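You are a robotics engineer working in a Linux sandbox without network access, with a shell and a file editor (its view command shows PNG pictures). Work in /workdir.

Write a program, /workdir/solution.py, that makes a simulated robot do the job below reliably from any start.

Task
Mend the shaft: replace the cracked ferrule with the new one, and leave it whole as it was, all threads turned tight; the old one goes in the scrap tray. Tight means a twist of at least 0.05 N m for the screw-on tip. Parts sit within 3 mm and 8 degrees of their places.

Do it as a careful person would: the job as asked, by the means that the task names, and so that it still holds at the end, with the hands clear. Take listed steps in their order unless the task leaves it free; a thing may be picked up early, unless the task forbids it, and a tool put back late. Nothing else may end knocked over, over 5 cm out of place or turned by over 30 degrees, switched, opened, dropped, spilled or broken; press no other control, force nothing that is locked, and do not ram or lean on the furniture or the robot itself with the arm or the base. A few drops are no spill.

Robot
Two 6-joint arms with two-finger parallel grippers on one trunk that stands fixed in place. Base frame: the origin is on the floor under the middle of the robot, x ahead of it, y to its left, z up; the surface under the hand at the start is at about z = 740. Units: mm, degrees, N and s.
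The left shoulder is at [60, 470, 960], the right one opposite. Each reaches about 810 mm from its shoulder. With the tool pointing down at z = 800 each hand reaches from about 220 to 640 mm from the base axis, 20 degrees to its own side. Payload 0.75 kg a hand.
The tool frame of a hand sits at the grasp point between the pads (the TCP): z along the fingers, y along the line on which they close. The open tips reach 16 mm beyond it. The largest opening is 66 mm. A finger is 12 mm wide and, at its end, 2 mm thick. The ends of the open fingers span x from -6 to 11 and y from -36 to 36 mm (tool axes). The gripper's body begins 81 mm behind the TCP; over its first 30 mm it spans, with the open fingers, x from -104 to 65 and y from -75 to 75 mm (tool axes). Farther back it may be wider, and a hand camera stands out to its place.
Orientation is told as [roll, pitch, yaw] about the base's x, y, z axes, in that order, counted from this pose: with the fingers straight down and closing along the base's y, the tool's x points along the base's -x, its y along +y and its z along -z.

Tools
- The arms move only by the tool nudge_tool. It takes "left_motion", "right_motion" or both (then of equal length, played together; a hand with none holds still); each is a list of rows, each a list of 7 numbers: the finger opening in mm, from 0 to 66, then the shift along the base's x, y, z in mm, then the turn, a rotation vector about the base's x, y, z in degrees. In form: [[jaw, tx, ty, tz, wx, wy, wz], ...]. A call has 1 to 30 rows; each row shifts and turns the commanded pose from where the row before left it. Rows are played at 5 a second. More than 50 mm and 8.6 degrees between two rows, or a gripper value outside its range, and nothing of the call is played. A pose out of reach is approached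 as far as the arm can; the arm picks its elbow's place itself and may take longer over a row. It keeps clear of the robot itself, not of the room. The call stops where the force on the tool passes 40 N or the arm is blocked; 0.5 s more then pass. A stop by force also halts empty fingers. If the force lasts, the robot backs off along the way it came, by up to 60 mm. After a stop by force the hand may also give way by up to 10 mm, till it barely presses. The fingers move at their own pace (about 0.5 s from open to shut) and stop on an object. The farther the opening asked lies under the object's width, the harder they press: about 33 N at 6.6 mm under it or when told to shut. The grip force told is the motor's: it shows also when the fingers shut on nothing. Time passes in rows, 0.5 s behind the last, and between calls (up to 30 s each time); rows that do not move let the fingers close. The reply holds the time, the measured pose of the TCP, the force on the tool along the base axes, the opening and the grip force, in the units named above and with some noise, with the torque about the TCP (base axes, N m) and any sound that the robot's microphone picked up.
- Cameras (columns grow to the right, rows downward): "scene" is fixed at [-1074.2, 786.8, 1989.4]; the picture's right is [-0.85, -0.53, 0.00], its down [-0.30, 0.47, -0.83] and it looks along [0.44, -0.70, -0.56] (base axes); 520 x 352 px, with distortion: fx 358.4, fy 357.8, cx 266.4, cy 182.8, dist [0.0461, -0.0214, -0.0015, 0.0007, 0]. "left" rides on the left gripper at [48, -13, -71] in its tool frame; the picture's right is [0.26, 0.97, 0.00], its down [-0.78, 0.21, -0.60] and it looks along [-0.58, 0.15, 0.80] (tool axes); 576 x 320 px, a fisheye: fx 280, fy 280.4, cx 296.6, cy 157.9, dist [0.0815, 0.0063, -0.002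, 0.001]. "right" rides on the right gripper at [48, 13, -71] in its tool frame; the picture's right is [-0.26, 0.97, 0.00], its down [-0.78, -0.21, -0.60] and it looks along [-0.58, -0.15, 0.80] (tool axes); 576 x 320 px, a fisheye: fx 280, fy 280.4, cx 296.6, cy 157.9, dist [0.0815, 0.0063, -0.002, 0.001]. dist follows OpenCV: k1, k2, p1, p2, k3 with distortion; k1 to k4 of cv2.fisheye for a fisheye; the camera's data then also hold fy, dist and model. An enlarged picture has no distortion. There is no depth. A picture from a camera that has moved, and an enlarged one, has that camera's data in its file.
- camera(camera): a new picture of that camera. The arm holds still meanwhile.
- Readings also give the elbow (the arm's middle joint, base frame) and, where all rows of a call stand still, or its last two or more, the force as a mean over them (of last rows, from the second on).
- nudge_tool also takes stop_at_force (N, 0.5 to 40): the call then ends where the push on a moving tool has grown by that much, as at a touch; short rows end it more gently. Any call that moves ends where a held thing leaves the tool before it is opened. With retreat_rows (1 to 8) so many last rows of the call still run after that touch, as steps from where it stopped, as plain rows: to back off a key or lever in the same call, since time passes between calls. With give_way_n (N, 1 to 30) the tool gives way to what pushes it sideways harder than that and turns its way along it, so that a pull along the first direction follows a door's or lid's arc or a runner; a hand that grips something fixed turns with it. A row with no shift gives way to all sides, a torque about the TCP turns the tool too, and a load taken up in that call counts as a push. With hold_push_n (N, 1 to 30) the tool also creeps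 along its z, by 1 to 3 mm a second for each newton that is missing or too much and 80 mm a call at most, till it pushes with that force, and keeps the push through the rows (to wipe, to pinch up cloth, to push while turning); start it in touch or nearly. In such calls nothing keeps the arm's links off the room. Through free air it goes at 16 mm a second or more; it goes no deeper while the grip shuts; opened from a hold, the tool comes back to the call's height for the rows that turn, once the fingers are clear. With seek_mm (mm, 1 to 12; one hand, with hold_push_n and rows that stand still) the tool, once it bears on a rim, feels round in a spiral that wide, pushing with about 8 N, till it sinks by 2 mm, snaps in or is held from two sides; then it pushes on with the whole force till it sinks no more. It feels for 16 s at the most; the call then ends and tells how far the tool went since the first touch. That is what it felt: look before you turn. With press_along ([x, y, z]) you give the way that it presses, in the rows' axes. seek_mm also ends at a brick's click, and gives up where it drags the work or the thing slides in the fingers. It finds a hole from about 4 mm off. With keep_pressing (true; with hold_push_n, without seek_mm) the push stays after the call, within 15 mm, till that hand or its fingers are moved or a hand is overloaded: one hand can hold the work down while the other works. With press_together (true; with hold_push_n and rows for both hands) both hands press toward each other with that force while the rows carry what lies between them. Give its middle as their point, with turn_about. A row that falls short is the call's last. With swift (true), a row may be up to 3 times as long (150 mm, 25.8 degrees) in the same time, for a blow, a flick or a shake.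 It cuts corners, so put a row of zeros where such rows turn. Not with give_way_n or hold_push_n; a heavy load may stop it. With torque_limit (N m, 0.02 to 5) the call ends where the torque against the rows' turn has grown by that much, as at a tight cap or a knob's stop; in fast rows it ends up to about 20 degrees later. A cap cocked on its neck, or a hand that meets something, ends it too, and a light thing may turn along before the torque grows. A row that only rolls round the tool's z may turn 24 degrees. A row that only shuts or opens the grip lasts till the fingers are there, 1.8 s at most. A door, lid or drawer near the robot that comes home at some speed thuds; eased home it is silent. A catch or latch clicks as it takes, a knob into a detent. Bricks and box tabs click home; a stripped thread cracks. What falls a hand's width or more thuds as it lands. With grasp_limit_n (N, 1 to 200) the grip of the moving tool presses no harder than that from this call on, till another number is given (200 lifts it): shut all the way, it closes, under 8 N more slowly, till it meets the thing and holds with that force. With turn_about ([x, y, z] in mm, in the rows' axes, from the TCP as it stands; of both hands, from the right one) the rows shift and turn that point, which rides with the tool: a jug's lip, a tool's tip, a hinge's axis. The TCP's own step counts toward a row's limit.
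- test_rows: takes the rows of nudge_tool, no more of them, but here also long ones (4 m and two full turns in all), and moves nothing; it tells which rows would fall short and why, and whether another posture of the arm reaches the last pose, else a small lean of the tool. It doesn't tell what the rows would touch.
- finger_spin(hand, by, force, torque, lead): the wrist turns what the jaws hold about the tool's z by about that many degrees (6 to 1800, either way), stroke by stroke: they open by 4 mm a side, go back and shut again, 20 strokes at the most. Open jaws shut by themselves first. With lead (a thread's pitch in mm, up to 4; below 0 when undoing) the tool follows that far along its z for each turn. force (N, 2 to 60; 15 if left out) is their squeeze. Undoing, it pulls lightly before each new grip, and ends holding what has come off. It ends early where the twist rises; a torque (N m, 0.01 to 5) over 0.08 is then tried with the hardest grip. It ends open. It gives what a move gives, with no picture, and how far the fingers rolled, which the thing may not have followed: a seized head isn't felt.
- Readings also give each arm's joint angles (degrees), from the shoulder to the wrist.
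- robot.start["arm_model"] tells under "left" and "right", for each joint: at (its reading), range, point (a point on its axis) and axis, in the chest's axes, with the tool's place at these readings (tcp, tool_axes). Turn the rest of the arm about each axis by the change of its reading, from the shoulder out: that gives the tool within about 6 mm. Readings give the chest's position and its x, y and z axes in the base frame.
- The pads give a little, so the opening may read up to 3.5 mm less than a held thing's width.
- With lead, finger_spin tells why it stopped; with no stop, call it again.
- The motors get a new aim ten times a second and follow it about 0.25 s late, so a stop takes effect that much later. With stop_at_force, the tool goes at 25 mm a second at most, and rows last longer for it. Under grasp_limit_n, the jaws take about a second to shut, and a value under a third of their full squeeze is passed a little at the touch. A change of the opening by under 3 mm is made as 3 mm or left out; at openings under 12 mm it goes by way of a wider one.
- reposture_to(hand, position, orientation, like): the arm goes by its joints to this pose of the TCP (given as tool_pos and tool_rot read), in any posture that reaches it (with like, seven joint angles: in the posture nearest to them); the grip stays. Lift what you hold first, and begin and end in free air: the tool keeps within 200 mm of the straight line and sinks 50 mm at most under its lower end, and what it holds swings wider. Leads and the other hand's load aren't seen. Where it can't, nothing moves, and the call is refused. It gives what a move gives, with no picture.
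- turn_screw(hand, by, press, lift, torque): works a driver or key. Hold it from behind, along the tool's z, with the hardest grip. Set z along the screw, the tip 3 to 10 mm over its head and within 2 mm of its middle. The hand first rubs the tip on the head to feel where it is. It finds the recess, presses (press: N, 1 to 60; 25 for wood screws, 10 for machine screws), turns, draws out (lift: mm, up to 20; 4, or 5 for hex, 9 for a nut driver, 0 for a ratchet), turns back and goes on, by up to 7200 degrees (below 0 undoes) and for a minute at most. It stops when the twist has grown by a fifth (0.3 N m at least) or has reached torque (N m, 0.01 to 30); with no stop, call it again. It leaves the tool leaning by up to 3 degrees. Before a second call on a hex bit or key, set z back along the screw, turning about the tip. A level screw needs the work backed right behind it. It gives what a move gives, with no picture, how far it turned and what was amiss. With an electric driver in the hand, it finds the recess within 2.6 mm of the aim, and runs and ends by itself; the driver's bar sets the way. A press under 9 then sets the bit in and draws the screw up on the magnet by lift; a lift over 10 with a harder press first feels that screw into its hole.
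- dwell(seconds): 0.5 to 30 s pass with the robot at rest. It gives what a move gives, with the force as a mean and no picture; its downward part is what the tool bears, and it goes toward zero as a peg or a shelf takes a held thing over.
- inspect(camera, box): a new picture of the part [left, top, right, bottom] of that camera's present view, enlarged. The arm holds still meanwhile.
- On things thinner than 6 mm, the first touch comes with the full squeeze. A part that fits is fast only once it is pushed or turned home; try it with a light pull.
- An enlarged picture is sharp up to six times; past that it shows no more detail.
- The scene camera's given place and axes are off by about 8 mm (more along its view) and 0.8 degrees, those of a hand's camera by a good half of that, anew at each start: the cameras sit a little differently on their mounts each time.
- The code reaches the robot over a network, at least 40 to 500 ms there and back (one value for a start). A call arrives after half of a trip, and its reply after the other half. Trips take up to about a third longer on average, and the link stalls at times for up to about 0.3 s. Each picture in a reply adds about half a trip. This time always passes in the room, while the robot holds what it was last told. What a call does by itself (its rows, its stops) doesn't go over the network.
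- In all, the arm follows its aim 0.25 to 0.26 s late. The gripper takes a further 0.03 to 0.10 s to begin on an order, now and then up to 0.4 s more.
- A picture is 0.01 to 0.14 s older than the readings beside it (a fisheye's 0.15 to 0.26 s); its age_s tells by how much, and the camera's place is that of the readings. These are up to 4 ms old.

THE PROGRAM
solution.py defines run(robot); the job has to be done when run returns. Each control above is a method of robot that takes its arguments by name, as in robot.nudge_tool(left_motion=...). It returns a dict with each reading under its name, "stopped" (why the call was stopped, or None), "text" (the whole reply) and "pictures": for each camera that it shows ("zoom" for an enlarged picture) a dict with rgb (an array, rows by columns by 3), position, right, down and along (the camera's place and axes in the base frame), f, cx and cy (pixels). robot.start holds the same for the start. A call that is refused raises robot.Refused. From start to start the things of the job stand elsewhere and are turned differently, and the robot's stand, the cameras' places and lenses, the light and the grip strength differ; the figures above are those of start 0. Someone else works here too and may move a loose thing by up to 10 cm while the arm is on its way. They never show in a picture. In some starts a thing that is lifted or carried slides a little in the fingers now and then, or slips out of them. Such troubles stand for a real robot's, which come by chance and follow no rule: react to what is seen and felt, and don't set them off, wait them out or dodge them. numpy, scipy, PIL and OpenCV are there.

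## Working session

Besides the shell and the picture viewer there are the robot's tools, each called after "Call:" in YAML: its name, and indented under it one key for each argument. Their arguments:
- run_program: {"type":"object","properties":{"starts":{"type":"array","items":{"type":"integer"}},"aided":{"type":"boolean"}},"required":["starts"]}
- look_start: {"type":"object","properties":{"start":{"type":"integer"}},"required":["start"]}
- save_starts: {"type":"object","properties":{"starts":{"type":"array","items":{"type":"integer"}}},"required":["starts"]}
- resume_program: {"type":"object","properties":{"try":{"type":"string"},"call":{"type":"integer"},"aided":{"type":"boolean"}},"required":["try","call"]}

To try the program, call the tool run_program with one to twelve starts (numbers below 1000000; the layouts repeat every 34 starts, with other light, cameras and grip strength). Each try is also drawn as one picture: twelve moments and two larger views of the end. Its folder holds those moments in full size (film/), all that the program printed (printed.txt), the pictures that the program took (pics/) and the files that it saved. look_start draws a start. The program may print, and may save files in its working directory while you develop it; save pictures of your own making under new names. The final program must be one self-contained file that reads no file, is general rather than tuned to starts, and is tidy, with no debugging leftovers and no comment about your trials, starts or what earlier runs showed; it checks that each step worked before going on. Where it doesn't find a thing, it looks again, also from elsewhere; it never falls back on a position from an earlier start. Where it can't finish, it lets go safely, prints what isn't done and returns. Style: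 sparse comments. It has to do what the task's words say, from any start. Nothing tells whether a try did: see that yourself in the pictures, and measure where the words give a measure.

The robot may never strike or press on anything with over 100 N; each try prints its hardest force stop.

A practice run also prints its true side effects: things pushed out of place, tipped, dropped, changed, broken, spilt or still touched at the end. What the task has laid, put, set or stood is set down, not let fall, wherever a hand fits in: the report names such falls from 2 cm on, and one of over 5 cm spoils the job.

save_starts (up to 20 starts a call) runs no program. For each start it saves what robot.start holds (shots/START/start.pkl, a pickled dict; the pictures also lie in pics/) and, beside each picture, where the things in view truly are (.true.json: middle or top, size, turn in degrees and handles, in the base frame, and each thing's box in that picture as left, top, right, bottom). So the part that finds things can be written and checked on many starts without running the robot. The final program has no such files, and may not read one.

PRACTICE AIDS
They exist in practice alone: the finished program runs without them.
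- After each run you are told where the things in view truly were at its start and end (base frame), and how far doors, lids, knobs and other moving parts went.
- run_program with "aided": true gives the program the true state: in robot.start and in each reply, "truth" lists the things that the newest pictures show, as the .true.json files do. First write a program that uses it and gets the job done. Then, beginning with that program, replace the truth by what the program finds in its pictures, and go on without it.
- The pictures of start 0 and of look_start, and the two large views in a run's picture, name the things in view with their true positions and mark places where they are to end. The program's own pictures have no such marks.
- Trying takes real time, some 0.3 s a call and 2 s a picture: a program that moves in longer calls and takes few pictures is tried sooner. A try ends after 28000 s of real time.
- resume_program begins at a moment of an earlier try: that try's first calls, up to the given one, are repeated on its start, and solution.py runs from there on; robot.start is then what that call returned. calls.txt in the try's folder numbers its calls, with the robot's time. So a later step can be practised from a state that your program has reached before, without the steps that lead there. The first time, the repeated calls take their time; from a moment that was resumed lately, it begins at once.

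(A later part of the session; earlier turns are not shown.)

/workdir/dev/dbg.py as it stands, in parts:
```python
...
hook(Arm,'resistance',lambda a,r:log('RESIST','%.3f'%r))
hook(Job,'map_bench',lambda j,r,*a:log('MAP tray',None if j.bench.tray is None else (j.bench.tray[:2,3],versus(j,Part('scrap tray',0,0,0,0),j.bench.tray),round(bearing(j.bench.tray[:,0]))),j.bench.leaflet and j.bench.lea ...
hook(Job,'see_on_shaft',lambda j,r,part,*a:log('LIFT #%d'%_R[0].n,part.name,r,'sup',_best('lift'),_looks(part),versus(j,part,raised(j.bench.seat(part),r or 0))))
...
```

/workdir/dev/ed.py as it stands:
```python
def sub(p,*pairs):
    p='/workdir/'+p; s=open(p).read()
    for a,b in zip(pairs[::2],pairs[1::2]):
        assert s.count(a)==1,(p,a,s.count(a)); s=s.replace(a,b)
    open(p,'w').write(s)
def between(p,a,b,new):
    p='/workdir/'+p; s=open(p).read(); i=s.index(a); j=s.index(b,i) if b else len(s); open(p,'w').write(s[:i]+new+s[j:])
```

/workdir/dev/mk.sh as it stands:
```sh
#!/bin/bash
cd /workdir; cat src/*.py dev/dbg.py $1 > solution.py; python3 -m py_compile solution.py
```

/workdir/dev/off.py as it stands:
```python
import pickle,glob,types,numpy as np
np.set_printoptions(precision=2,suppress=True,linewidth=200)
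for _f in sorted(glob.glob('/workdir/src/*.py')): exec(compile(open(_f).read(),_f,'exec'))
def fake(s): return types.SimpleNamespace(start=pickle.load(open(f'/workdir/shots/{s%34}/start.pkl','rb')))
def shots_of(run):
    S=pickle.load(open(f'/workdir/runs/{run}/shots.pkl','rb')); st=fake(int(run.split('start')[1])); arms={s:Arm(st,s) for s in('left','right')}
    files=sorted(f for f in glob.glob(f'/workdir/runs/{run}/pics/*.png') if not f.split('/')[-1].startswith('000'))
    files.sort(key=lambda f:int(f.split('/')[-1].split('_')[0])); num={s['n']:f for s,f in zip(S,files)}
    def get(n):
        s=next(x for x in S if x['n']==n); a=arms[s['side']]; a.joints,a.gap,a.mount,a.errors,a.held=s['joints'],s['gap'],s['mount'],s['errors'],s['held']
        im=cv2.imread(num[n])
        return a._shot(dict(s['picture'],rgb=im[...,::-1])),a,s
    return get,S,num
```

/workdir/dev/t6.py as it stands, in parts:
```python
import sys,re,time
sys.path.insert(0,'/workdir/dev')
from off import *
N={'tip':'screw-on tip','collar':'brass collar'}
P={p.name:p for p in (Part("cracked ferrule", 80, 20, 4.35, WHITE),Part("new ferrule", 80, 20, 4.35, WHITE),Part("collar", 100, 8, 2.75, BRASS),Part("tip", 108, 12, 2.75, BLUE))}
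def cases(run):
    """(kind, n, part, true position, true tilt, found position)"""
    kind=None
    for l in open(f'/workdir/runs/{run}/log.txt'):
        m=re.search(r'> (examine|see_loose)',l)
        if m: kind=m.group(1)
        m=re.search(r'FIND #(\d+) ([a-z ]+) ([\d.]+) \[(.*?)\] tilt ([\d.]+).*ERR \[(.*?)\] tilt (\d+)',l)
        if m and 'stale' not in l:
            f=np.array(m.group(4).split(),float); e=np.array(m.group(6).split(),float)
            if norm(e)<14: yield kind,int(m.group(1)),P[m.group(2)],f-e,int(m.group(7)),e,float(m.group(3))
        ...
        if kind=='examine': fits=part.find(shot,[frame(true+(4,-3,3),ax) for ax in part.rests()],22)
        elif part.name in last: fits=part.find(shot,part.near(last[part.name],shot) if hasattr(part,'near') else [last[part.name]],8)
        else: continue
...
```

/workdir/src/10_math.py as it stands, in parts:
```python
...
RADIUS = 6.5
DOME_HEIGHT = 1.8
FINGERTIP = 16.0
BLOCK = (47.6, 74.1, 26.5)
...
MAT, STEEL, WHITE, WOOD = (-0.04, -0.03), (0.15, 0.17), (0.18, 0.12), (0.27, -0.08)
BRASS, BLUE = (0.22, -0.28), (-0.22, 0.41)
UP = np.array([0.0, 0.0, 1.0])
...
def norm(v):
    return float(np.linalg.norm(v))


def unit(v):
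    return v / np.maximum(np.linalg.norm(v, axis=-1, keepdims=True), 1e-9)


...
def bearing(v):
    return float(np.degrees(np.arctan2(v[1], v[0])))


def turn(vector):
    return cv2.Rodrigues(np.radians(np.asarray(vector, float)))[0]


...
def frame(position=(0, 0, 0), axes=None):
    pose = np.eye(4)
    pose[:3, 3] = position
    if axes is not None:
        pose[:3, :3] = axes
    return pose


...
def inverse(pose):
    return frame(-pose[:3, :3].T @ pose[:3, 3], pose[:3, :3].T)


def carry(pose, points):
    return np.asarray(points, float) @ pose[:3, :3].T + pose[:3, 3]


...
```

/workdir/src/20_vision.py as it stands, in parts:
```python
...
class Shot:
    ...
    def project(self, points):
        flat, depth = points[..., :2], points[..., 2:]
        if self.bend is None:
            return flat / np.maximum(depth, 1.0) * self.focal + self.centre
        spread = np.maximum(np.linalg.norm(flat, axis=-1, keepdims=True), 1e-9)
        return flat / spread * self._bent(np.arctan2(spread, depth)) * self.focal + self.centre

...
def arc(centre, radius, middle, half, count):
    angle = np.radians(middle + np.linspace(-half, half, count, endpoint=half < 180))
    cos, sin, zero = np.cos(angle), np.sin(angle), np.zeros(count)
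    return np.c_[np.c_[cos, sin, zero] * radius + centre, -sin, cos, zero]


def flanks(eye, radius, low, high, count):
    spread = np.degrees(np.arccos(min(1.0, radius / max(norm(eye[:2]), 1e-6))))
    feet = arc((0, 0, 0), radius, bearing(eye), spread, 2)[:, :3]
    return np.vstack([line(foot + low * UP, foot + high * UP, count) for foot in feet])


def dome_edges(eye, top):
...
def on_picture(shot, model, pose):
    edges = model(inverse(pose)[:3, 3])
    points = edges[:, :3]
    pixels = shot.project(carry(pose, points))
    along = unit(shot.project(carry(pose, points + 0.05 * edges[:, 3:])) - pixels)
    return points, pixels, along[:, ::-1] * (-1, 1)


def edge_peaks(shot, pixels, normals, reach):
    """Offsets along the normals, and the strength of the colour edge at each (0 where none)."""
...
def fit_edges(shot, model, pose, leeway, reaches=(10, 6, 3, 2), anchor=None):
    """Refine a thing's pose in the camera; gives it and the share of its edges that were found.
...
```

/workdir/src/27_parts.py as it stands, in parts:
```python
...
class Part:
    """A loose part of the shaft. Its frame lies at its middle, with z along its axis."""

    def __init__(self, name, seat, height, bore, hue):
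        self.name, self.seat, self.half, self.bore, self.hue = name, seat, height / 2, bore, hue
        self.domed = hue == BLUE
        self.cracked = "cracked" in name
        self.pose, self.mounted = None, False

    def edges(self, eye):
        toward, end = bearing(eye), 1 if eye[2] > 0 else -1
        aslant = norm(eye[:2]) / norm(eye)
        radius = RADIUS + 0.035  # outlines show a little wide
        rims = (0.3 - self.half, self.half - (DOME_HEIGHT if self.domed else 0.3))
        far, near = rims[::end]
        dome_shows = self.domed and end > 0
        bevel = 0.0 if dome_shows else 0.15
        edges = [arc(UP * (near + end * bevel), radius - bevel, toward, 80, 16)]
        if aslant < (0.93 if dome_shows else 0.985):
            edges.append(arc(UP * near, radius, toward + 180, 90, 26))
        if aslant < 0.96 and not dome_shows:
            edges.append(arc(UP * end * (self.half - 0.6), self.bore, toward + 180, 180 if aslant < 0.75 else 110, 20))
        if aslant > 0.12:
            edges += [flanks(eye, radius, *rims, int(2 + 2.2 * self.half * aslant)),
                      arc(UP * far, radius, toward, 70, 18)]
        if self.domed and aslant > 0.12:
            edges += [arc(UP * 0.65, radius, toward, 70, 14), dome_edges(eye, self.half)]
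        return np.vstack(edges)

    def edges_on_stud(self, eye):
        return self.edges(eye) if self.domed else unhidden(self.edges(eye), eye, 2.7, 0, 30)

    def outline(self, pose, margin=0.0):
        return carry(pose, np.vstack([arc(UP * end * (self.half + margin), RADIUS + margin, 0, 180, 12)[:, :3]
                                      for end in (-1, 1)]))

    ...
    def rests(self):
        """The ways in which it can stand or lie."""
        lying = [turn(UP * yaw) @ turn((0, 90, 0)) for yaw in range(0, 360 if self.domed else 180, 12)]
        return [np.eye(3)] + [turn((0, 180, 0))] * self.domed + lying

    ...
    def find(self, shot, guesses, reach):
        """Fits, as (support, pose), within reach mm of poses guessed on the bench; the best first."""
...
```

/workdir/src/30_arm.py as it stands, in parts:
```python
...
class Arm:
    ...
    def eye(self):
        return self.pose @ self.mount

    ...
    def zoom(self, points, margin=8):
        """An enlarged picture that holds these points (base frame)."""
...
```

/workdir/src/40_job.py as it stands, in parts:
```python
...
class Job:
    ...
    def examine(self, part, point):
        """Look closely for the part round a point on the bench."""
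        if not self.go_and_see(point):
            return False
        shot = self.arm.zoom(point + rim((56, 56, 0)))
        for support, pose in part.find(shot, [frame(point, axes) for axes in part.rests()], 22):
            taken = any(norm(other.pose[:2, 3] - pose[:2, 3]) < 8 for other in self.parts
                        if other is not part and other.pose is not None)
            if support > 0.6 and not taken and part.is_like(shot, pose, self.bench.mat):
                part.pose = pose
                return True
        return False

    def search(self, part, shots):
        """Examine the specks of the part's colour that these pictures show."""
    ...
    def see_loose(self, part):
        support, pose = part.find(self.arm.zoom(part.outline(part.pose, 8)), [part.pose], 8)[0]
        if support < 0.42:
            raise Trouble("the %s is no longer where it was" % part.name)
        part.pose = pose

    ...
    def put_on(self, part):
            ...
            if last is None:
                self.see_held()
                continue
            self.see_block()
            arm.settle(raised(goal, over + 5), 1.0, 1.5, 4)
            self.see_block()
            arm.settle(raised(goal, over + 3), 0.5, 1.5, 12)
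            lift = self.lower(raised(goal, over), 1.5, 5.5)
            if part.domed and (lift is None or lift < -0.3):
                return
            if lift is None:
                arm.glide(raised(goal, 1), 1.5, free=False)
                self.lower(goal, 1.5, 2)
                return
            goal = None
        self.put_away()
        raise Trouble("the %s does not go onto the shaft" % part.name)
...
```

View /tmp/t1.png

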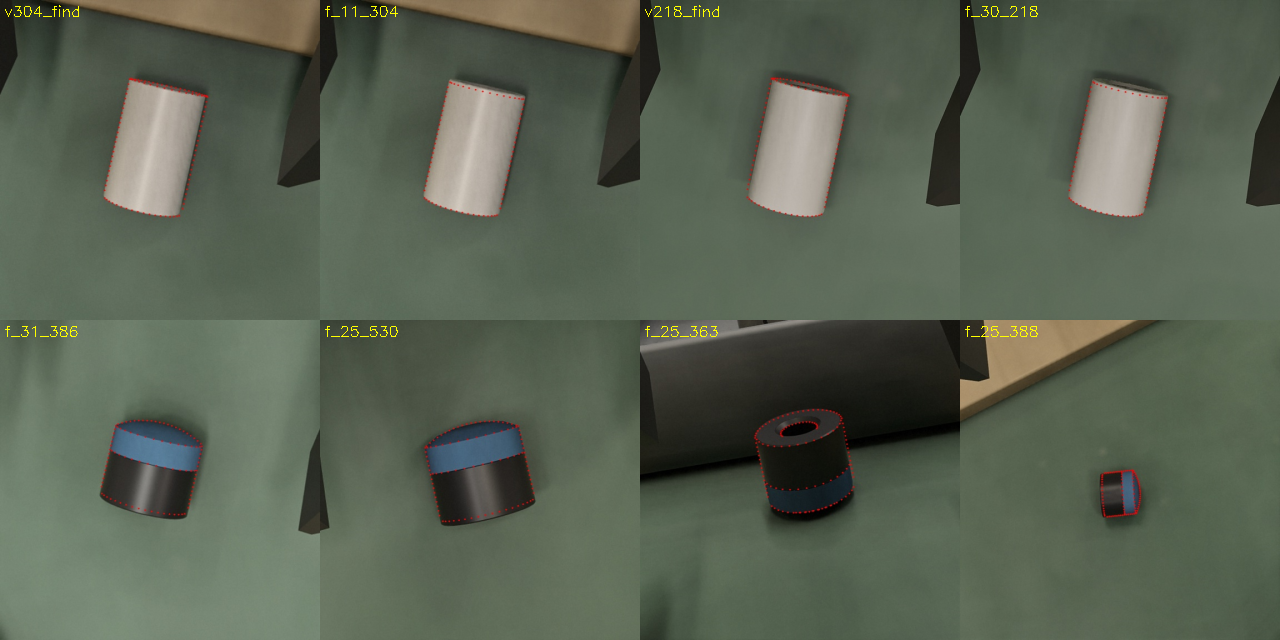

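```bash
cd /workdir && cat > dev/t7.py <<'E'
import sys
sys.path.insert(0,'/workdir/dev')
import off
from t6 import *
G=dict(foot=-6.0,seam=1.0,rim=4.5,apex=6.0,r=6.535)
def model(eye,tags=None):
    toward=bearing(eye); aslant=norm(eye[:2])/norm(eye); r=G['r']
    off.DOME_HEIGHT=G['apex']-G['rim']
    E=[('foot',arc(UP*G['foot'],r,toward,70,18)),('seam',arc(UP*G['seam'],r,toward,70,18)),('rim',arc(UP*G['rim'],r,toward,70,18)),('fl',flanks(eye,r,-5.5,4,14)),('apex',dome_edges(eye,G['apex']))]
    if eye[2]>0 and aslant<.85: E.append(('far',arc(UP*G['rim'],r,toward+180,90,26)))
    if eye[2]<0 and aslant<.95: E.append(('far',arc(UP*G['foot'],r,toward+180,90,26)))
    if tags is not None: tags+=[t for t,e in E for _ in e]
    return np.vstack([e for _,e in E])
V=[]
for run,ns in (('032_start25',(501,503,528,530,361,363,555,557)),('032_start31',(384,386,437,439,354,356))):
    get,S,num=shots_of(run); C={c[1]:c for c in cases(run)}
    for n in ns:
        shot,a,s=get(n); c=C[n]; p=P['tip']
        pose=p.find(shot,[frame(c[3]+UP*dz,ax) for ax in p.rests() for dz in(-3,0)],10)[0][1]
        V.append((n,shot,inverse(shot.eye)@pose))
for it in range(3):
    R={}
    for n,shot,seen in V:
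        seen,sup=fit_edges(shot,model,seen,(6,6,6,2,2,.05))
        tags=[]; model(inverse(seen)[:3,3],tags); tags=np.array(tags)
        pts,px,nm=on_picture(shot,model,seen); o,st=edge_peaks(shot,px,nm,5); b=(st/(1+(o/4)**2)).argmax(1); o=o[np.arange(len(b)),b]; ok=st.max(1)>0
        dz=((shot.project(carry(seen,pts+UP*.1))-px)*nm).sum(1)/.1
        dr=((shot.project(carry(seen,pts*(1.01,1.01,1)))-px)*nm).sum(1)/.065
        d={t:np.median((o/(dr if t=='fl' else dz))[(tags==t)&ok]) for t in('foot','seam','rim','apex','far','fl') if ((tags==t)&ok).sum()>5}
        if it==2: print(n,'el %.0f'%np.degrees(np.arcsin(unit(inverse(seen)[:3,3])[2])),'%.2f'%sup,{k:round(float(v),2) for k,v in d.items()})
        for k,v in d.items(): R.setdefault(k,[]).append(v)
    for k in('foot','seam','rim','apex'): G[k]+=np.median(R[k])
    print(G)
E
python3 dev/t7.py
```

```text
{'foot': np.float64(-5.993742979481025), 'seam': np.float64(0.9882533163400925), 'rim': np.float64(4.50090505715304), 'apex': np.float64(6.014953332773005), 'r': 6.535}
{'foot': np.float64(-5.987781861798271), 'seam': np.float64(0.9855883177116257), 'rim': np.float64(4.499190232788045), 'apex': np.float64(6.040206775138429), 'r': 6.535}
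501 el 19 0.88 {'foot': -0.01, 'seam': -0.01, 'rim': -0.0, 'apex': 0.02, 'fl': -0.06}
503 el 23 0.90 {'foot': 0.01, 'seam': -0.02, 'rim': 0.01, 'apex': -0.02, 'fl': -0.01}
528 el 6 0.96 {'foot': -0.0, 'seam': 0.02, 'rim': -0.01, 'apex': 0.03, 'fl': -0.04}
530 el 6 0.94 {'foot': -0.01, 'seam': 0.03, 'rim': -0.01, 'apex': 0.07, 'fl': -0.03}
361 el -35 0.91 {'foot': -0.02, 'seam': 0.02, 'rim': -0.0, 'far': 0.0, 'fl': -0.02}
363 el 24 0.71 {'foot': 0.02, 'rim': -0.01, 'apex': -0.01, 'fl': 0.07}
555 el 72 0.94 {'foot': 0.02, 'seam': 0.0, 'rim': 0.02, 'far': -0.01, 'fl': -0.04}
557 el 66 0.92 {'foot': -0.0, 'seam': -0.04, 'rim': 0.02, 'far': -0.0, 'fl': -0.11}
384 el 10 0.89 {'foot': -0.01, 'seam': 0.0, 'rim': -0.01, 'apex': 0.05, 'fl': -0.04}
386 el 9 0.91 {'foot': -0.01, 'seam': 0.01, 'rim': 0.0, 'apex': 0.06, 'fl': -0.02}
437 el 54 0.97 {'foot': 0.02, 'seam': -0.04, 'rim': 0.01, 'far': -0.02, 'fl': 0.02}
439 el 66 0.98 {'foot': 0.03, 'seam': -0.04, 'rim': 0.03, 'far': -0.03, 'fl': 0.02}
354 el 33 0.80 {'foot': 0.02, 'rim': -0.0, 'far': -0.0, 'fl': 0.0}
356 el 25 0.79 {'foot': 0.03, 'rim': -0.02, 'apex': -0.01, 'fl': 0.01}
{'foot': np.float64(-5.98282085700607), 'seam': np.float64(0.98640020152079), 'rim': np.float64(4.497479293288601), 'apex': np.float64(6.060577165552732), 'r': 6.535}
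```

```bash
cd /workdir && python3 - <<'E'
import sys; sys.path.insert(0,'/workdir/dev')
from ed import *
between('src/27_parts.py','    def edges(self, eye):','    def edges_on_stud','''    def edges(self, eye):
        toward, end = bearing(eye), 1 if eye[2] > 0 else -1
        aslant = norm(eye[:2]) / norm(eye)
        radius = RADIUS + (0.015 if self.domed else 0.035)  # outlines show a little wide
        bevel = 0.0 if self.domed else 0.15
        rims = (2 * bevel - self.half, self.half - (DOME_HEIGHT if self.domed else 2 * bevel))
        far, near = rims[::end]
        dome_shows = self.domed and end > 0
        edges = [arc(UP * (near + end * bevel), radius - bevel, toward, 80, 16)]
        if aslant < 0.91 or not dome_shows:
            edges.append(arc(UP * near, radius, toward + 180, 90, 26))
        if aslant < 0.96 and not dome_shows:
            edges.append(arc(UP * end * (self.half - 0.6), self.bore, toward + 180, 180 if aslant < 0.75 else 110, 20))
        if aslant > 0.12:
            edges += [flanks(eye, radius, *rims, int(2 + 2.2 * self.half * aslant)),
                      arc(UP * far, radius, toward, 70, 18)]
        if aslant > 0.12 and self.domed:
            edges += [arc(UP * TIP_SEAM, radius, toward, 70, 14), dome_edges(eye, self.half)]
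        return np.vstack(edges)

''')
sub('src/10_math.py','DOME_HEIGHT = 1.8\n','DOME_HEIGHT, TIP_SEAM = 1.5, 1.0\n')
E
python3 dev/t6.py all runs/032_* runs/031_* runs/030_* > /tmp/t6.txt; grep " tip" /tmp/t6.txt | grep -v "tip 0 "; python3 - <<'E'
import re,numpy as np
R=[]
for l in open('/tmp/t6.txt'):
    m=re.search(r'(exam|see_) (.*?) (\d+) old ([\d.]+) \[(.*?)\] new ([\d.]+) \[(.*?)\]',l)
    R.append((m.group(1),m.group(2),int(m.group(3)),float(m.group(4)),np.array(m.group(5).split(),float),float(m.group(6)),np.array(m.group(7).split(),float),l))
for k in('exam','see_'):
    S=[r for r in R if r[0]==k and r[1]=='tip' and r[2]<10]
    print(k,len(S),'sup',np.mean([r[3] for r in S]),np.mean([r[5] for r in S]),min(r[5] for r in S),'z',np.mean([r[4][2] for r in S]),np.std([r[4][2] for r in S]),np.mean([r[6][2] for r in S]),np.std([r[6][2] for r in S]))
for r in R:
    if np.linalg.norm(r[4]-r[6])>(2 if r[0]=='see_' else 6): print(r[7],end='')
E
```

```text
start22 132 exam tip 180 old 0.84 [0.8 0.3 0.9] new 0.84 [ 1.2 -0.  -0.5] t180 y0 0.1s
start22 358 exam tip 180 old 0.85 [2.3 0.1 1.1] new 0.84 [ 2.7 -0.2 -0.6] t180 y0 0.1s
start22 361 see_ tip 180 old 0.62 [2.4 2.  1.8] new 0.87 [ 1.2 -0.5  0. ] t180 y0 0.0s
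start22 363 see_ tip 180 old 0.58 [2.8 2.1 1.1] new 0.88 [1.9 0.1 0.3] t180 y0 0.0s
start25 358 exam tip 180 old 0.96 [ 0.2 -3.7  2.8] new 0.93 [ 0.6 -3.2  0.8] t180 y0 0.1s
start25 361 see_ tip 180 old 0.57 [0.2 0.4 1.1] new 0.83 [-0.  -2.6 -0.9] t180 y0 0.0s
start25 363 see_ tip 180 old 0.57 [0.  0.4 0.7] new 0.86 [-0.  -1.8 -0.1] t180 y0 0.0s
start25 388 exam tip 90 old 0.57 [-3.2  2.2 -4.5] new 0.91 [ 0.2 -1.7 -3.5] t90 y-46 0.1s
start25 406 exam tip 90 old 0.58 [-0.7  0.4 -4.9] new 0.84 [ 0.3 -1.3 -3.5] t90 y-46 0.1s
start25 450 exam tip 90 old 0.59 [-0.9  0.2 -4.3] new 0.89 [ 0.2 -1.3 -3.6] t90 y-45 0.2s
start25 497 exam tip 90 old 0.72 [-0.6  0.9  3.6] new 0.83 [ 0.  -0.5 -1.6] t90 y-46 0.2s
start25 501 see_ tip 90 old 0.65 [-1.4 -1.8 -2.1] new 0.90 [-1.6 -1.7 -1.6] t90 y-46 0.0s
start25 503 see_ tip 90 old 0.75 [-1.7 -2.  -1.3] new 0.82 [-2.  -1.6 -1.8] t90 y-46 0.0s
start25 525 exam tip 90 old 0.65 [ 3.4 -0.4 -3.2] new 0.82 [ 3.2 -0.8 -1.4] t90 y150 0.1s
start25 528 see_ tip 90 old 0.54 [ 1.4  0.5 -1.1] new 0.91 [ 1.2  0.6 -1. ] t90 y150 0.0s
start25 530 see_ tip 90 old 0.51 [ 1.6  0.2 -1. ] new 0.93 [ 1.4  0.3 -0.8] t90 y150 0.0s
start31 351 exam tip 180 old 0.91 [-0.2  0.9  1.4] new 0.86 [0.1 0.6 0. ] t180 y0 0.1s
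start31 354 see_ tip 180 old 0.63 [ 1.5 -0.9  1.1] new 0.88 [ 1.8 -3.8 -0.7] t180 y0 0.0s
start31 356 see_ tip 180 old 0.53 [ 1.  -1.3  0.9] new 0.88 [ 1.3 -3.7 -0.1] t180 y0 0.0s
start31 381 exam tip 90 old 0.65 [-1.8  2.6  7.9] new 0.87 [ 0.4  0.5 -1.4] t90 y-104 0.2s
start31 384 see_ tip 90 old 0.63 [ 0.1 -1.7  7. ] new 0.91 [ 1.6 -0.6 -1.6] t90 y-104 0.0s
start31 386 see_ tip 90 old 0.57 [ 0.4 -1.7  4.1] new 0.91 [ 1.4 -1.  -1.5] t90 y-104 0.0s
start31 420 exam tip 90 old 0.72 [-2.9  3.4  7.9] new 0.82 [-0.3  0.5 -3.2] t90 y37 0.2s
start31 423 see_ tip 90 old 0.40 [-0.9 -3.2 -3. ] new 0.99 [ 1.7 -1.3 -3.1] t90 y37 0.0s
start31 434 exam tip 90 old 0.71 [-3.   2.7  7.8] new 0.80 [-0.4 -0.2 -3.2] t90 y37 0.1s
start31 437 see_ tip 90 old 0.86 [ 1.4 -1.7 -3.1] new 0.99 [ 1.3 -1.8 -3. ] t90 y37 0.0s
start31 439 see_ tip 90 old 0.89 [ 1.5 -2.  -2.9] new 0.98 [ 1.4 -2.1 -2.9] t90 y37 0.0s
exam 32 sup 0.909375 0.915 0.87 z -0.5718749999999999 0.9014690701155531 -0.875 0.8877640452282352
see_ 62 sup 0.8369354838709677 0.9504838709677418 0.82 z -0.367741935483871 0.9394188652408719 -0.46129032258064523 0.9141106798783383
start22 361 see_ tip 180 old 0.62 [2.4 2.  1.8] new 0.87 [ 1.2 -0.5  0. ] t180 y0 0.0s
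start22 363 see_ tip 180 old 0.58 [2.8 2.1 1.1] new 0.88 [1.9 0.1 0.3] t180 y0 0.0s
start25 361 see_ tip 180 old 0.57 [0.2 0.4 1.1] new 0.83 [-0.  -2.6 -0.9] t180 y0 0.0s
start25 363 see_ tip 180 old 0.57 [0.  0.4 0.7] new 0.86 [-0.  -1.8 -0.1] t180 y0 0.0s
start31 354 see_ tip 180 old 0.63 [ 1.5 -0.9  1.1] new 0.88 [ 1.8 -3.8 -0.7] t180 y0 0.0s
start31 356 see_ tip 180 old 0.53 [ 1.  -1.3  0.9] new 0.88 [ 1.3 -3.7 -0.1] t180 y0 0.0s
start31 381 exam tip 90 old 0.65 [-1.8  2.6  7.9] new 0.87 [ 0.4  0.5 -1.4] t90 y-104 0.2s
start31 384 see_ tip 90 old 0.63 [ 0.1 -1.7  7. ] new 0.91 [ 1.6 -0.6 -1.6] t90 y-104 0.0s
start31 386 see_ tip 90 old 0.57 [ 0.4 -1.7  4.1] new 0.91 [ 1.4 -1.  -1.5] t90 y-104 0.0s
start31 420 exam tip 90 old 0.72 [-2.9  3.4  7.9] new 0.82 [-0.3  0.5 -3.2] t90 y37 0.2s
start31 423 see_ tip 90 old 0.40 [-0.9 -3.2 -3. ] new 0.99 [ 1.7 -1.3 -3.1] t90 y37 0.0s
start31 434 exam tip 90 old 0.71 [-3.   2.7  7.8] new 0.80 [-0.4 -0.2 -3.2] t90 y37 0.1s
start12 233 see_ collar 0 old 0.53 [ 1.  -0.  -2.2] new 0.74 [ 0.5  1.  -0.2] t0 y0 0.0s
```

```bash
cd /workdir && python3 - <<'E'
import sys; sys.path.insert(0,'/workdir/dev')
from ed import *
sub('src/40_job.py','''        support, pose = part.find(self.arm.zoom(part.outline(part.pose, 8)), [part.pose], 8)[0]
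''','''        sight = unit(part.pose[:3, 3] - self.arm.eye[:3, 3])
        guesses = [frame(sight * depth) @ part.pose for depth in (0, -5, 5)]
        support, pose = part.find(self.arm.zoom(part.outline(part.pose, 8)), guesses, 8)[0]
''','lift is None or lift < -0.3','lift is None or lift < -0.5','pose[:2, 3]) < 8 for other','pose[:2, 3]) < 10 for other')
sub('dev/t6.py',"part.near(last[part.name],shot) if hasattr(part,'near') else [last[part.name]]","[frame(unit(last[part.name][:3,3]-shot.eye[:3,3])*d)@last[part.name] for d in(0,-5,5)]")
E
cat > dev/t6s.py <<'E'
import re,numpy as np
R=[]
for l in open('/tmp/t6.txt'):
    m=re.search(r'(exam|see_) (.*?) (\d+) old ([\d.]+) \[(.*?)\] new ([\d.]+) \[(.*?)\]',l)
    R.append((m.group(1),m.group(2),int(m.group(3)),float(m.group(4)),np.array(m.group(5).split(),float),float(m.group(6)),np.array(m.group(7).split(),float),l))
for p in('tip','collar','new fe','cracke'):
  for k in('exam','see_'):
    S=[r for r in R if r[0]==k and r[1]==p]
    if S: print(p,k,len(S),'sup',np.round([np.mean([r[3] for r in S]),np.mean([r[5] for r in S]),min(r[5] for r in S)],2),'z',np.round([np.mean([r[4][2] for r in S]),np.std([r[4][2] for r in S]),np.mean([r[6][2] for r in S]),np.std([r[6][2] for r in S])],2))
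for r in R:
    if (np.linalg.norm(r[4]-r[6])>(1.2 if r[0]=='see_' else 6) or r[5]<.6) and r[1]!='tip': print(r[7],end='')
E
python3 dev/t6.py all runs/032_* runs/031_* runs/030_* > /tmp/t6.txt; python3 dev/t6s.py
```

```text
tip exam 44 sup [0.86 0.9  0.8 ] z [-0.04  2.7  -1.13  1.16]
tip see_ 77 sup [0.79 0.94 0.83] z [-0.25  1.47 -0.62  1.  ]
collar exam 38 sup [0.79 0.79 0.69] z [-3.01  1.04 -2.97  1.04]
collar see_ 64 sup [0.65 0.67 0.54] z [-0.26  1.08 -0.08  1.2 ]
new fe exam 66 sup [0.95 0.96 0.84] z [0.33 1.   0.33 0.96]
new fe see_ 69 sup [0.85 0.85 0.75] z [0.38 1.05 0.38 1.06]
cracke exam 67 sup [0.86 0.85 0.76] z [-0.43  0.72 -0.36  0.69]
cracke see_ 2 sup [0.75 0.74 0.74] z [1.15 0.35 1.15 0.35]
start22 287 see_ collar 0 old 0.56 [-0.3  1.2  1.1] new 0.57 [-0.3  1.2  1. ] t0 y0 0.0s
start25 246 see_ collar 180 old 0.56 [ 5.3  0.7 -2.4] new 0.63 [ 5.7  0.  -1. ] t0 y0 0.0s
start25 248 see_ collar 180 old 0.63 [ 6.4 -0.5 -0.3] new 0.63 [ 5.7  0.5 -1.8] t0 y0 0.0s
start25 286 see_ collar 180 old 0.59 [ 3.7 -0.5  0.3] new 0.58 [ 3.6 -0.4  0.1] t0 y0 0.1s
start28 244 see_ collar 0 old 0.59 [-0.  -1.  -1.5] new 0.59 [-0.  -1.  -1.5] t0 y0 0.0s
start28 284 see_ collar 0 old 0.68 [-0.2 -1.6  1.1] new 0.72 [-1.8 -1.9  2.7] t0 y0 0.0s
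start28 286 see_ collar 0 old 0.70 [-0.8 -1.9  0.8] new 0.71 [-2.4 -2.2  2. ] t0 y0 0.0s
start29 290 see_ collar 180 old 0.66 [0.1 0.2 0.5] new 0.68 [0.7 1.2 1.6] t0 y0 0.0s
start29 292 see_ collar 180 old 0.67 [0.4 0.3 0.2] new 0.69 [0.9 1.7 1.3] t0 y0 0.0s
start15 272 see_ collar 0 old 0.58 [ 1.4  0.  -2.7] new 0.59 [ 1.4  0.  -2.7] t0 y0 0.0s
start18 248 see_ collar 0 old 0.53 [-1.  -0.7 -0.2] new 0.54 [-1.  -0.7 -0.2] t0 y0 0.0s
start18 250 see_ collar 0 old 0.60 [-1.7 -2.5  1.8] new 0.59 [-1.7 -2.4  1.8] t0 y0 0.0s
start21 380 see_ collar 0 old 0.54 [ 0.3 -1.2 -1.5] new 0.58 [ 0.3 -1.3 -1.6] t0 y0 0.0s
start23 223 see_ collar 0 old 0.49 [-1.2  0.8 -0.4] new 0.61 [-1.4  0.1  1.1] t0 y0 0.0s
start24 244 see_ collar 0 old 0.62 [ 2.2 -1.3  0. ] new 0.66 [ 1.8 -0.5  1.2] t0 y0 0.0s
start12 233 see_ collar 0 old 0.53 [ 1.  -0.  -2.2] new 0.74 [ 0.5  1.  -0.2] t0 y0 0.0s
start13 309 see_ collar 0 old 0.66 [ 0.4 -1.4  0.6] new 0.77 [-0.5 -0.8  2.5] t0 y0 0.0s
```

```bash
cd /workdir && cat > dev/t8.py <<'E'
import sys
sys.path.insert(0,'/workdir/dev')
from t6 import *
ims=[]
for run,n in (('032_start28',286),('032_start29',292),('031_start18',250),('030_start13',309),('031_start24',244),('031_start23',223)):
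    get,S,num=shots_of(run); c={c[1]:c for c in cases(run)}[n]; shot,a,s=get(n); p=P['collar']
    pose=p.find(shot,[frame(c[3]+UP*d) for d in(-3,0,3)],8)[0][1]
    _,px,_=on_picture(shot,p.edges,inverse(shot.eye)@pose); m=px.mean(0); h=abs(px-m).max()*1.25; k=210/h
    M=np.array([[-k,0,210+k*m[0]],[0,-k,210+k*m[1]]]); im=cv2.warpAffine(shot.rgb[...,::-1].astype(np.uint8),M,(420,420),flags=cv2.INTER_CUBIC)
    for u in px@M[:,:2].T+M[:,2]: cv2.circle(im,tuple(int(v) for v in u*16),20,(0,0,255),-1,16,4)
    ims.append(im)
cv2.imwrite('/tmp/t1.png',np.vstack([np.hstack(ims[:3]),np.hstack(ims[3:])]))
E
python3 dev/t8.py
```

```text
(no output)
```

View /tmp/t1.png

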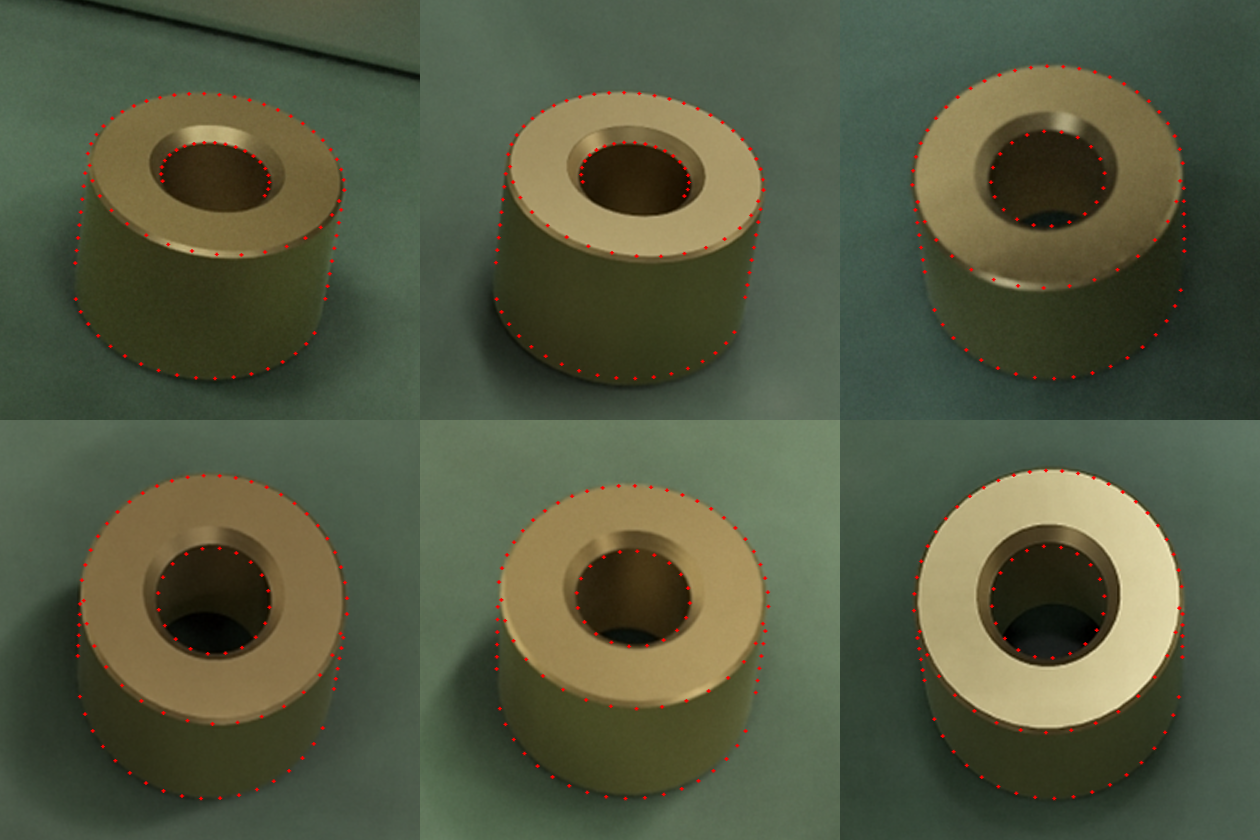

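```bash
cd /workdir && cat > dev/t9.py <<'E'
import sys,glob
sys.path.insert(0,'/workdir/dev')
from t6 import *
for name,G in (('collar',dict(face=6.2,sink=3.35,bore=2.75,r=6.5)),('new ferrule',dict(face=6.2,sink=4.95,bore=4.35,r=6.5))):
  p=P[name]; h=p.half
  def model(eye,tags=None):
    toward=bearing(eye); r=6.5; b=r-G['face']
    E=[('foot',arc(UP*(b-h),r,toward,70,18)),('face',arc(UP*h,G['face'],toward,80,18)),('far',arc(UP*h,G['face'],toward+180,70,18)),('rim',arc(UP*(h-b),r,toward,70,18)),('fl',flanks(eye,r,b-h,h-b,8)),
       ('sink',arc(UP*h,G['sink'],toward,180,24)),('bore',arc(UP*(h-G['sink']+G['bore']),G['bore'],toward+180,90,14))]
    if tags is not None: tags+=[t for t,e in E for _ in e]
    return np.vstack([e for _,e in E])
  V=[]
  for run in sorted(glob.glob('runs/031_*')):
    run=run[5:]; get,S,num=shots_of(run)
    for c in cases(run):
        if c[0]=='see_loose' and c[2] is p and c[4]!=90:
            shot,a,s=get(c[1]); V.append((c,shot,inverse(shot.eye)@p.find(shot,[frame(c[3]+UP*dz) for dz in(-3,0)],10)[0][1]))
  for it in range(3):
    R={}; S={}; sups=[]; Z=[]
    for c,shot,seen in V:
        seen,sup=max((fit_edges(shot,model,frame(unit(seen[:3,3])*d)@seen,(6,6,6,1,1,.05)) for d in(-3,0,3)),key=lambda f:f[1]); sups.append(sup); Z.append((shot.eye@seen)[2,3]-c[3][2])
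        tags=[]; model(inverse(seen)[:3,3],tags); tags=np.array(tags)
        pts,px,nm=on_picture(shot,model,seen); o,st=edge_peaks(shot,px,nm,4); b=(np.sqrt(st)/(1+(o/1.5)**2)).argmax(1); o=o[np.arange(len(b)),b]; ok=st.max(1)>0
        dr=((shot.project(carry(seen,pts+unit(pts*(1,1,0))*.1))-px)*nm).sum(1)/.1
        for t in set(tags):
            S.setdefault(t,[]).append((ok&(abs(o)<1.2))[tags==t].mean())
            if ((tags==t)&ok).sum()>5: R.setdefault(t,[]).append(np.median((o/dr)[(tags==t)&ok]))
    print(name,{k:round(float(v),2) for k,v in G.items()},'sup %.2f %.2f z %.2f %.2f'%(np.mean(sups),min(sups),np.mean(Z),np.std(Z)),{str(k):'%.2f/%.2f/%.2f'%(np.median(v),np.std(v),np.mean(S[k])) for k,v in sorted(R.items())})
    for k in('face','sink','bore'): G[k]+=np.median(R[k])
E
python3 dev/t9.py
```

```text
collar {'face': 6.2, 'sink': 3.35, 'bore': 2.75, 'r': 6.5} sup 0.77 0.69 z 1.53 1.10 {'bore': '0.01/0.01/0.98', 'face': '0.04/0.04/0.71', 'far': '-0.01/0.01/0.98', 'fl': '-0.08/0.04/0.51', 'foot': '-0.00/0.01/0.89', 'rim': '-0.08/0.09/0.58', 'sink': '0.06/0.02/0.75'}
collar {'face': 6.24, 'sink': 3.41, 'bore': 2.76, 'r': 6.5} sup 0.88 0.76 z 1.11 1.04 {'bore': '0.04/0.01/1.00', 'face': '0.02/0.01/0.86', 'far': '-0.01/0.00/0.98', 'fl': '-0.06/0.04/0.60', 'foot': '-0.00/0.00/0.90', 'rim': '-0.03/0.09/0.80', 'sink': '0.03/0.01/0.97'}
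collar {'face': 6.26, 'sink': 3.44, 'bore': 2.81, 'r': 6.5} sup 0.89 0.76 z 0.80 1.03 {'bore': '0.01/0.01/1.00', 'face': '0.01/0.01/0.87', 'far': '-0.00/0.01/0.98', 'fl': '-0.04/0.04/0.64', 'foot': '-0.00/0.00/0.90', 'rim': '-0.02/0.09/0.82', 'sink': '0.01/0.01/0.96'}
new ferrule {'face': 6.2, 'sink': 4.95, 'bore': 4.35, 'r': 6.5} sup 0.59 0.51 z 0.78 0.86 {'bore': '-0.15/0.03/0.37', 'face': '0.37/0.11/0.03', 'far': '0.03/0.03/0.85', 'fl': '-0.01/0.01/0.91', 'foot': '-0.00/0.00/1.00', 'rim': '0.00/0.01/0.95', 'sink': '-0.24/0.03/0.12'}
new ferrule {'face': 6.57, 'sink': 4.71, 'bore': 4.2, 'r': 6.5} sup 0.79 0.73 z 0.48 0.89 {'bore': '0.01/0.04/0.97', 'face': '-0.04/0.02/0.92', 'far': '-0.27/0.06/0.08', 'fl': '0.01/0.02/0.91', 'foot': '-0.00/0.00/1.00', 'rim': '0.07/0.03/0.91', 'sink': '0.01/0.03/0.76'}
new ferrule {'face': 6.53, 'sink': 4.72, 'bore': 4.21, 'r': 6.5} sup 0.81 0.71 z 0.49 0.81 {'bore': '0.01/0.03/0.97', 'face': '-0.02/0.01/0.94', 'far': '-0.22/0.06/0.16', 'fl': '0.01/0.02/0.90', 'foot': '-0.00/0.00/1.00', 'rim': '0.03/0.01/0.95', 'sink': '0.01/0.02/0.74'}
```

```bash
cd /workdir && sed -e "s/^for name,G in .*/for name,G in (('collar',dict(face=6.3,sink=3.45,bore=2.85,r=6.5)),('collar',dict(face=6.3,sink=3.5,bore=2.85,r=6.5)),('collar',dict(face=6.27,sink=3.45,bore=2.82,r=6.5)),('new ferrule',dict(face=6.3,sink=4.7,bore=4.2,r=6.5)),('new ferrule',dict(face=6.25,sink=4.7,bore=4.2,r=6.5)),('new ferrule',dict(face=6.35,sink=4.7,bore=4.2,r=6.5))):/; s/range(3)/range(1)/" dev/t9.py > /tmp/t9.py; python3 /tmp/t9.py
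```

```text
collar {'face': 6.3, 'sink': 3.45, 'bore': 2.85, 'r': 6.5} sup 0.90 0.78 z 0.41 1.03 {'bore': '-0.02/0.01/1.00', 'face': '-0.01/0.01/0.87', 'far': '0.00/0.01/0.99', 'fl': '-0.02/0.05/0.69', 'foot': '-0.00/0.00/0.90', 'rim': '0.01/0.08/0.82', 'sink': '0.01/0.01/0.96'}
collar {'face': 6.3, 'sink': 3.5, 'bore': 2.85, 'r': 6.5} sup 0.89 0.78 z 0.35 1.03 {'bore': '0.00/0.01/1.00', 'face': '-0.00/0.01/0.87', 'far': '0.00/0.01/0.99', 'fl': '-0.02/0.04/0.70', 'foot': '0.00/0.00/0.89', 'rim': '0.01/0.09/0.81', 'sink': '-0.04/0.01/0.95'}
collar {'face': 6.27, 'sink': 3.45, 'bore': 2.82, 'r': 6.5} sup 0.89 0.75 z 0.70 1.02 {'bore': '0.00/0.01/1.00', 'face': '0.01/0.01/0.87', 'far': '0.00/0.01/0.98', 'fl': '-0.04/0.04/0.64', 'foot': '-0.00/0.00/0.90', 'rim': '-0.01/0.09/0.83', 'sink': '-0.00/0.01/0.96'}
new ferrule {'face': 6.3, 'sink': 4.7, 'bore': 4.2, 'r': 6.5} sup 0.82 0.77 z 0.57 0.82 {'bore': '0.00/0.01/1.00', 'face': '0.27/0.09/0.14', 'far': '-0.01/0.02/1.00', 'fl': '0.00/0.01/0.91', 'foot': '-0.00/0.00/1.00', 'rim': '-0.00/0.01/0.95', 'sink': '0.02/0.02/0.78'}
new ferrule {'face': 6.25, 'sink': 4.7, 'bore': 4.2, 'r': 6.5} sup 0.80 0.75 z 0.65 0.81 {'bore': '-0.02/0.01/1.00', 'face': '0.34/0.09/0.08', 'far': '0.01/0.02/0.94', 'fl': '-0.00/0.01/0.92', 'foot': '-0.00/0.00/0.99', 'rim': '-0.00/0.01/0.96', 'sink': '0.01/0.02/0.75'}
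new ferrule {'face': 6.35, 'sink': 4.7, 'bore': 4.2, 'r': 6.5} sup 0.82 0.79 z 0.50 0.81 {'bore': '0.01/0.01/1.00', 'face': '0.20/0.08/0.16', 'far': '-0.04/0.02/1.00', 'fl': '0.01/0.01/0.91', 'foot': '-0.00/0.00/1.00', 'rim': '-0.00/0.01/0.95', 'sink': '0.04/0.01/0.78'}
```

```bash
cd /workdir && python3 - <<'E'
import sys; sys.path.insert(0,'/workdir/dev')
from ed import *
between('src/27_parts.py','    def __init__','    def edges_on_stud','''    def __init__(self, name, seat, height, bore, mouth, hue):
        self.name, self.seat, self.half = name, seat, height / 2
        self.bore, self.mouth, self.hue = bore, mouth, hue
        self.domed = hue == BLUE
        self.cracked = "cracked" in name
        self.pose, self.mounted = None, False

    def edges(self, eye):
        toward, end = bearing(eye), 1 if eye[2] > 0 else -1
        aslant = norm(eye[:2]) / norm(eye)
        bevel = 0.0 if self.domed else 0.2
        rims = (bevel - self.half, self.half - (DOME_HEIGHT if self.domed else bevel))
        far, near = rims[::end]
        face = UP * (near + end * bevel)
        dome_shows = self.domed and end > 0
        edges = [arc(UP * near, RADIUS, toward, 80, 16)]
        if self.hue == BRASS:
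            edges.append(arc(face, RADIUS - bevel, toward, 80, 12))
        if aslant < 0.91 or not dome_shows:
            edges.append(arc(face, RADIUS - bevel, toward + 180, 75, 26))
        if aslant < 0.96 and not dome_shows:
            edges += [arc(face, self.mouth, 0, 180, 16),
                      arc(face - UP * end * (self.mouth - self.bore), self.bore, toward + 180, 90, 14)]
        if aslant > 0.12:
            edges += [flanks(eye, RADIUS, *rims, int(2 + 2.2 * self.half * aslant)),
                      arc(UP * far, RADIUS, toward, 70, 18)]
        if aslant > 0.12 and self.domed:
            edges += [arc(UP * TIP_SEAM, RADIUS, toward, 70, 14), dome_edges(eye, self.half)]
        return np.vstack(edges)

''')
sub('src/40_job.py','ferrule", 80, 20, 4.35, WHITE)\n        self.new','ferrule", 80, 20, 4.2, 4.7, WHITE)\n        self.new','80, 20, 4.35,','80, 20, 4.2, 4.7,','8, 2.75, BRASS','8, 2.85, 3.45, BRASS','12, 2.75, BLUE','12, 2.7, 3.3, BLUE')
sub('dev/t6.py','Part("cracked ferrule", 80, 20, 4.35, WHITE),Part("new ferrule", 80, 20, 4.35, WHITE),Part("collar", 100, 8, 2.75, BRASS),Part("tip", 108, 12, 2.75, BLUE))','Job(types.SimpleNamespace(start=fake(0).start,Refused=KeyError)).parts)')
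sub('dev/dbg.py',"Part('scrap tray',0,0,0,0)","Part('scrap tray',0,0,0,0,0)")
E
cat > /tmp/t10.py <<'E'
import sys
sys.path.insert(0,'/workdir/dev')
from t6 import *
V=[]; p=P['tip']
for run,ns in (('032_start25',(361,363)),('032_start31',(354,356)),('032_start22',(361,363))):
    get,S,num=shots_of(run); C={c[1]:c for c in cases(run)}
    for n in ns: V.append((get(n)[0],C[n]))
for bore in (2.5,2.6,2.7,2.8,2.9):
  print(bore,end=': ')
  for mouth in (3.1,3.2,3.3,3.4,3.5,3.6,3.7):
    p.bore,p.mouth=bore,mouth
    print('%.2f'%np.mean([p.find(shot,[frame(c[3],turn((0,180,0)))],10)[0][0] for shot,c in V]),end=' ')
  print()
E
python3 /tmp/t10.py
```

```text
2.5: 0.68 0.70 0.72 0.74 0.79 0.76 0.71 
2.6: 0.74 0.70 0.72 0.75 0.79 0.76 0.72 
2.7: 0.77 0.79 0.76 0.75 0.79 0.76 0.71 
2.8: 0.69 0.77 0.83 0.86 0.83 0.77 0.72 
2.9: 0.68 0.70 0.73 0.84 0.89 0.87 0.74 
```

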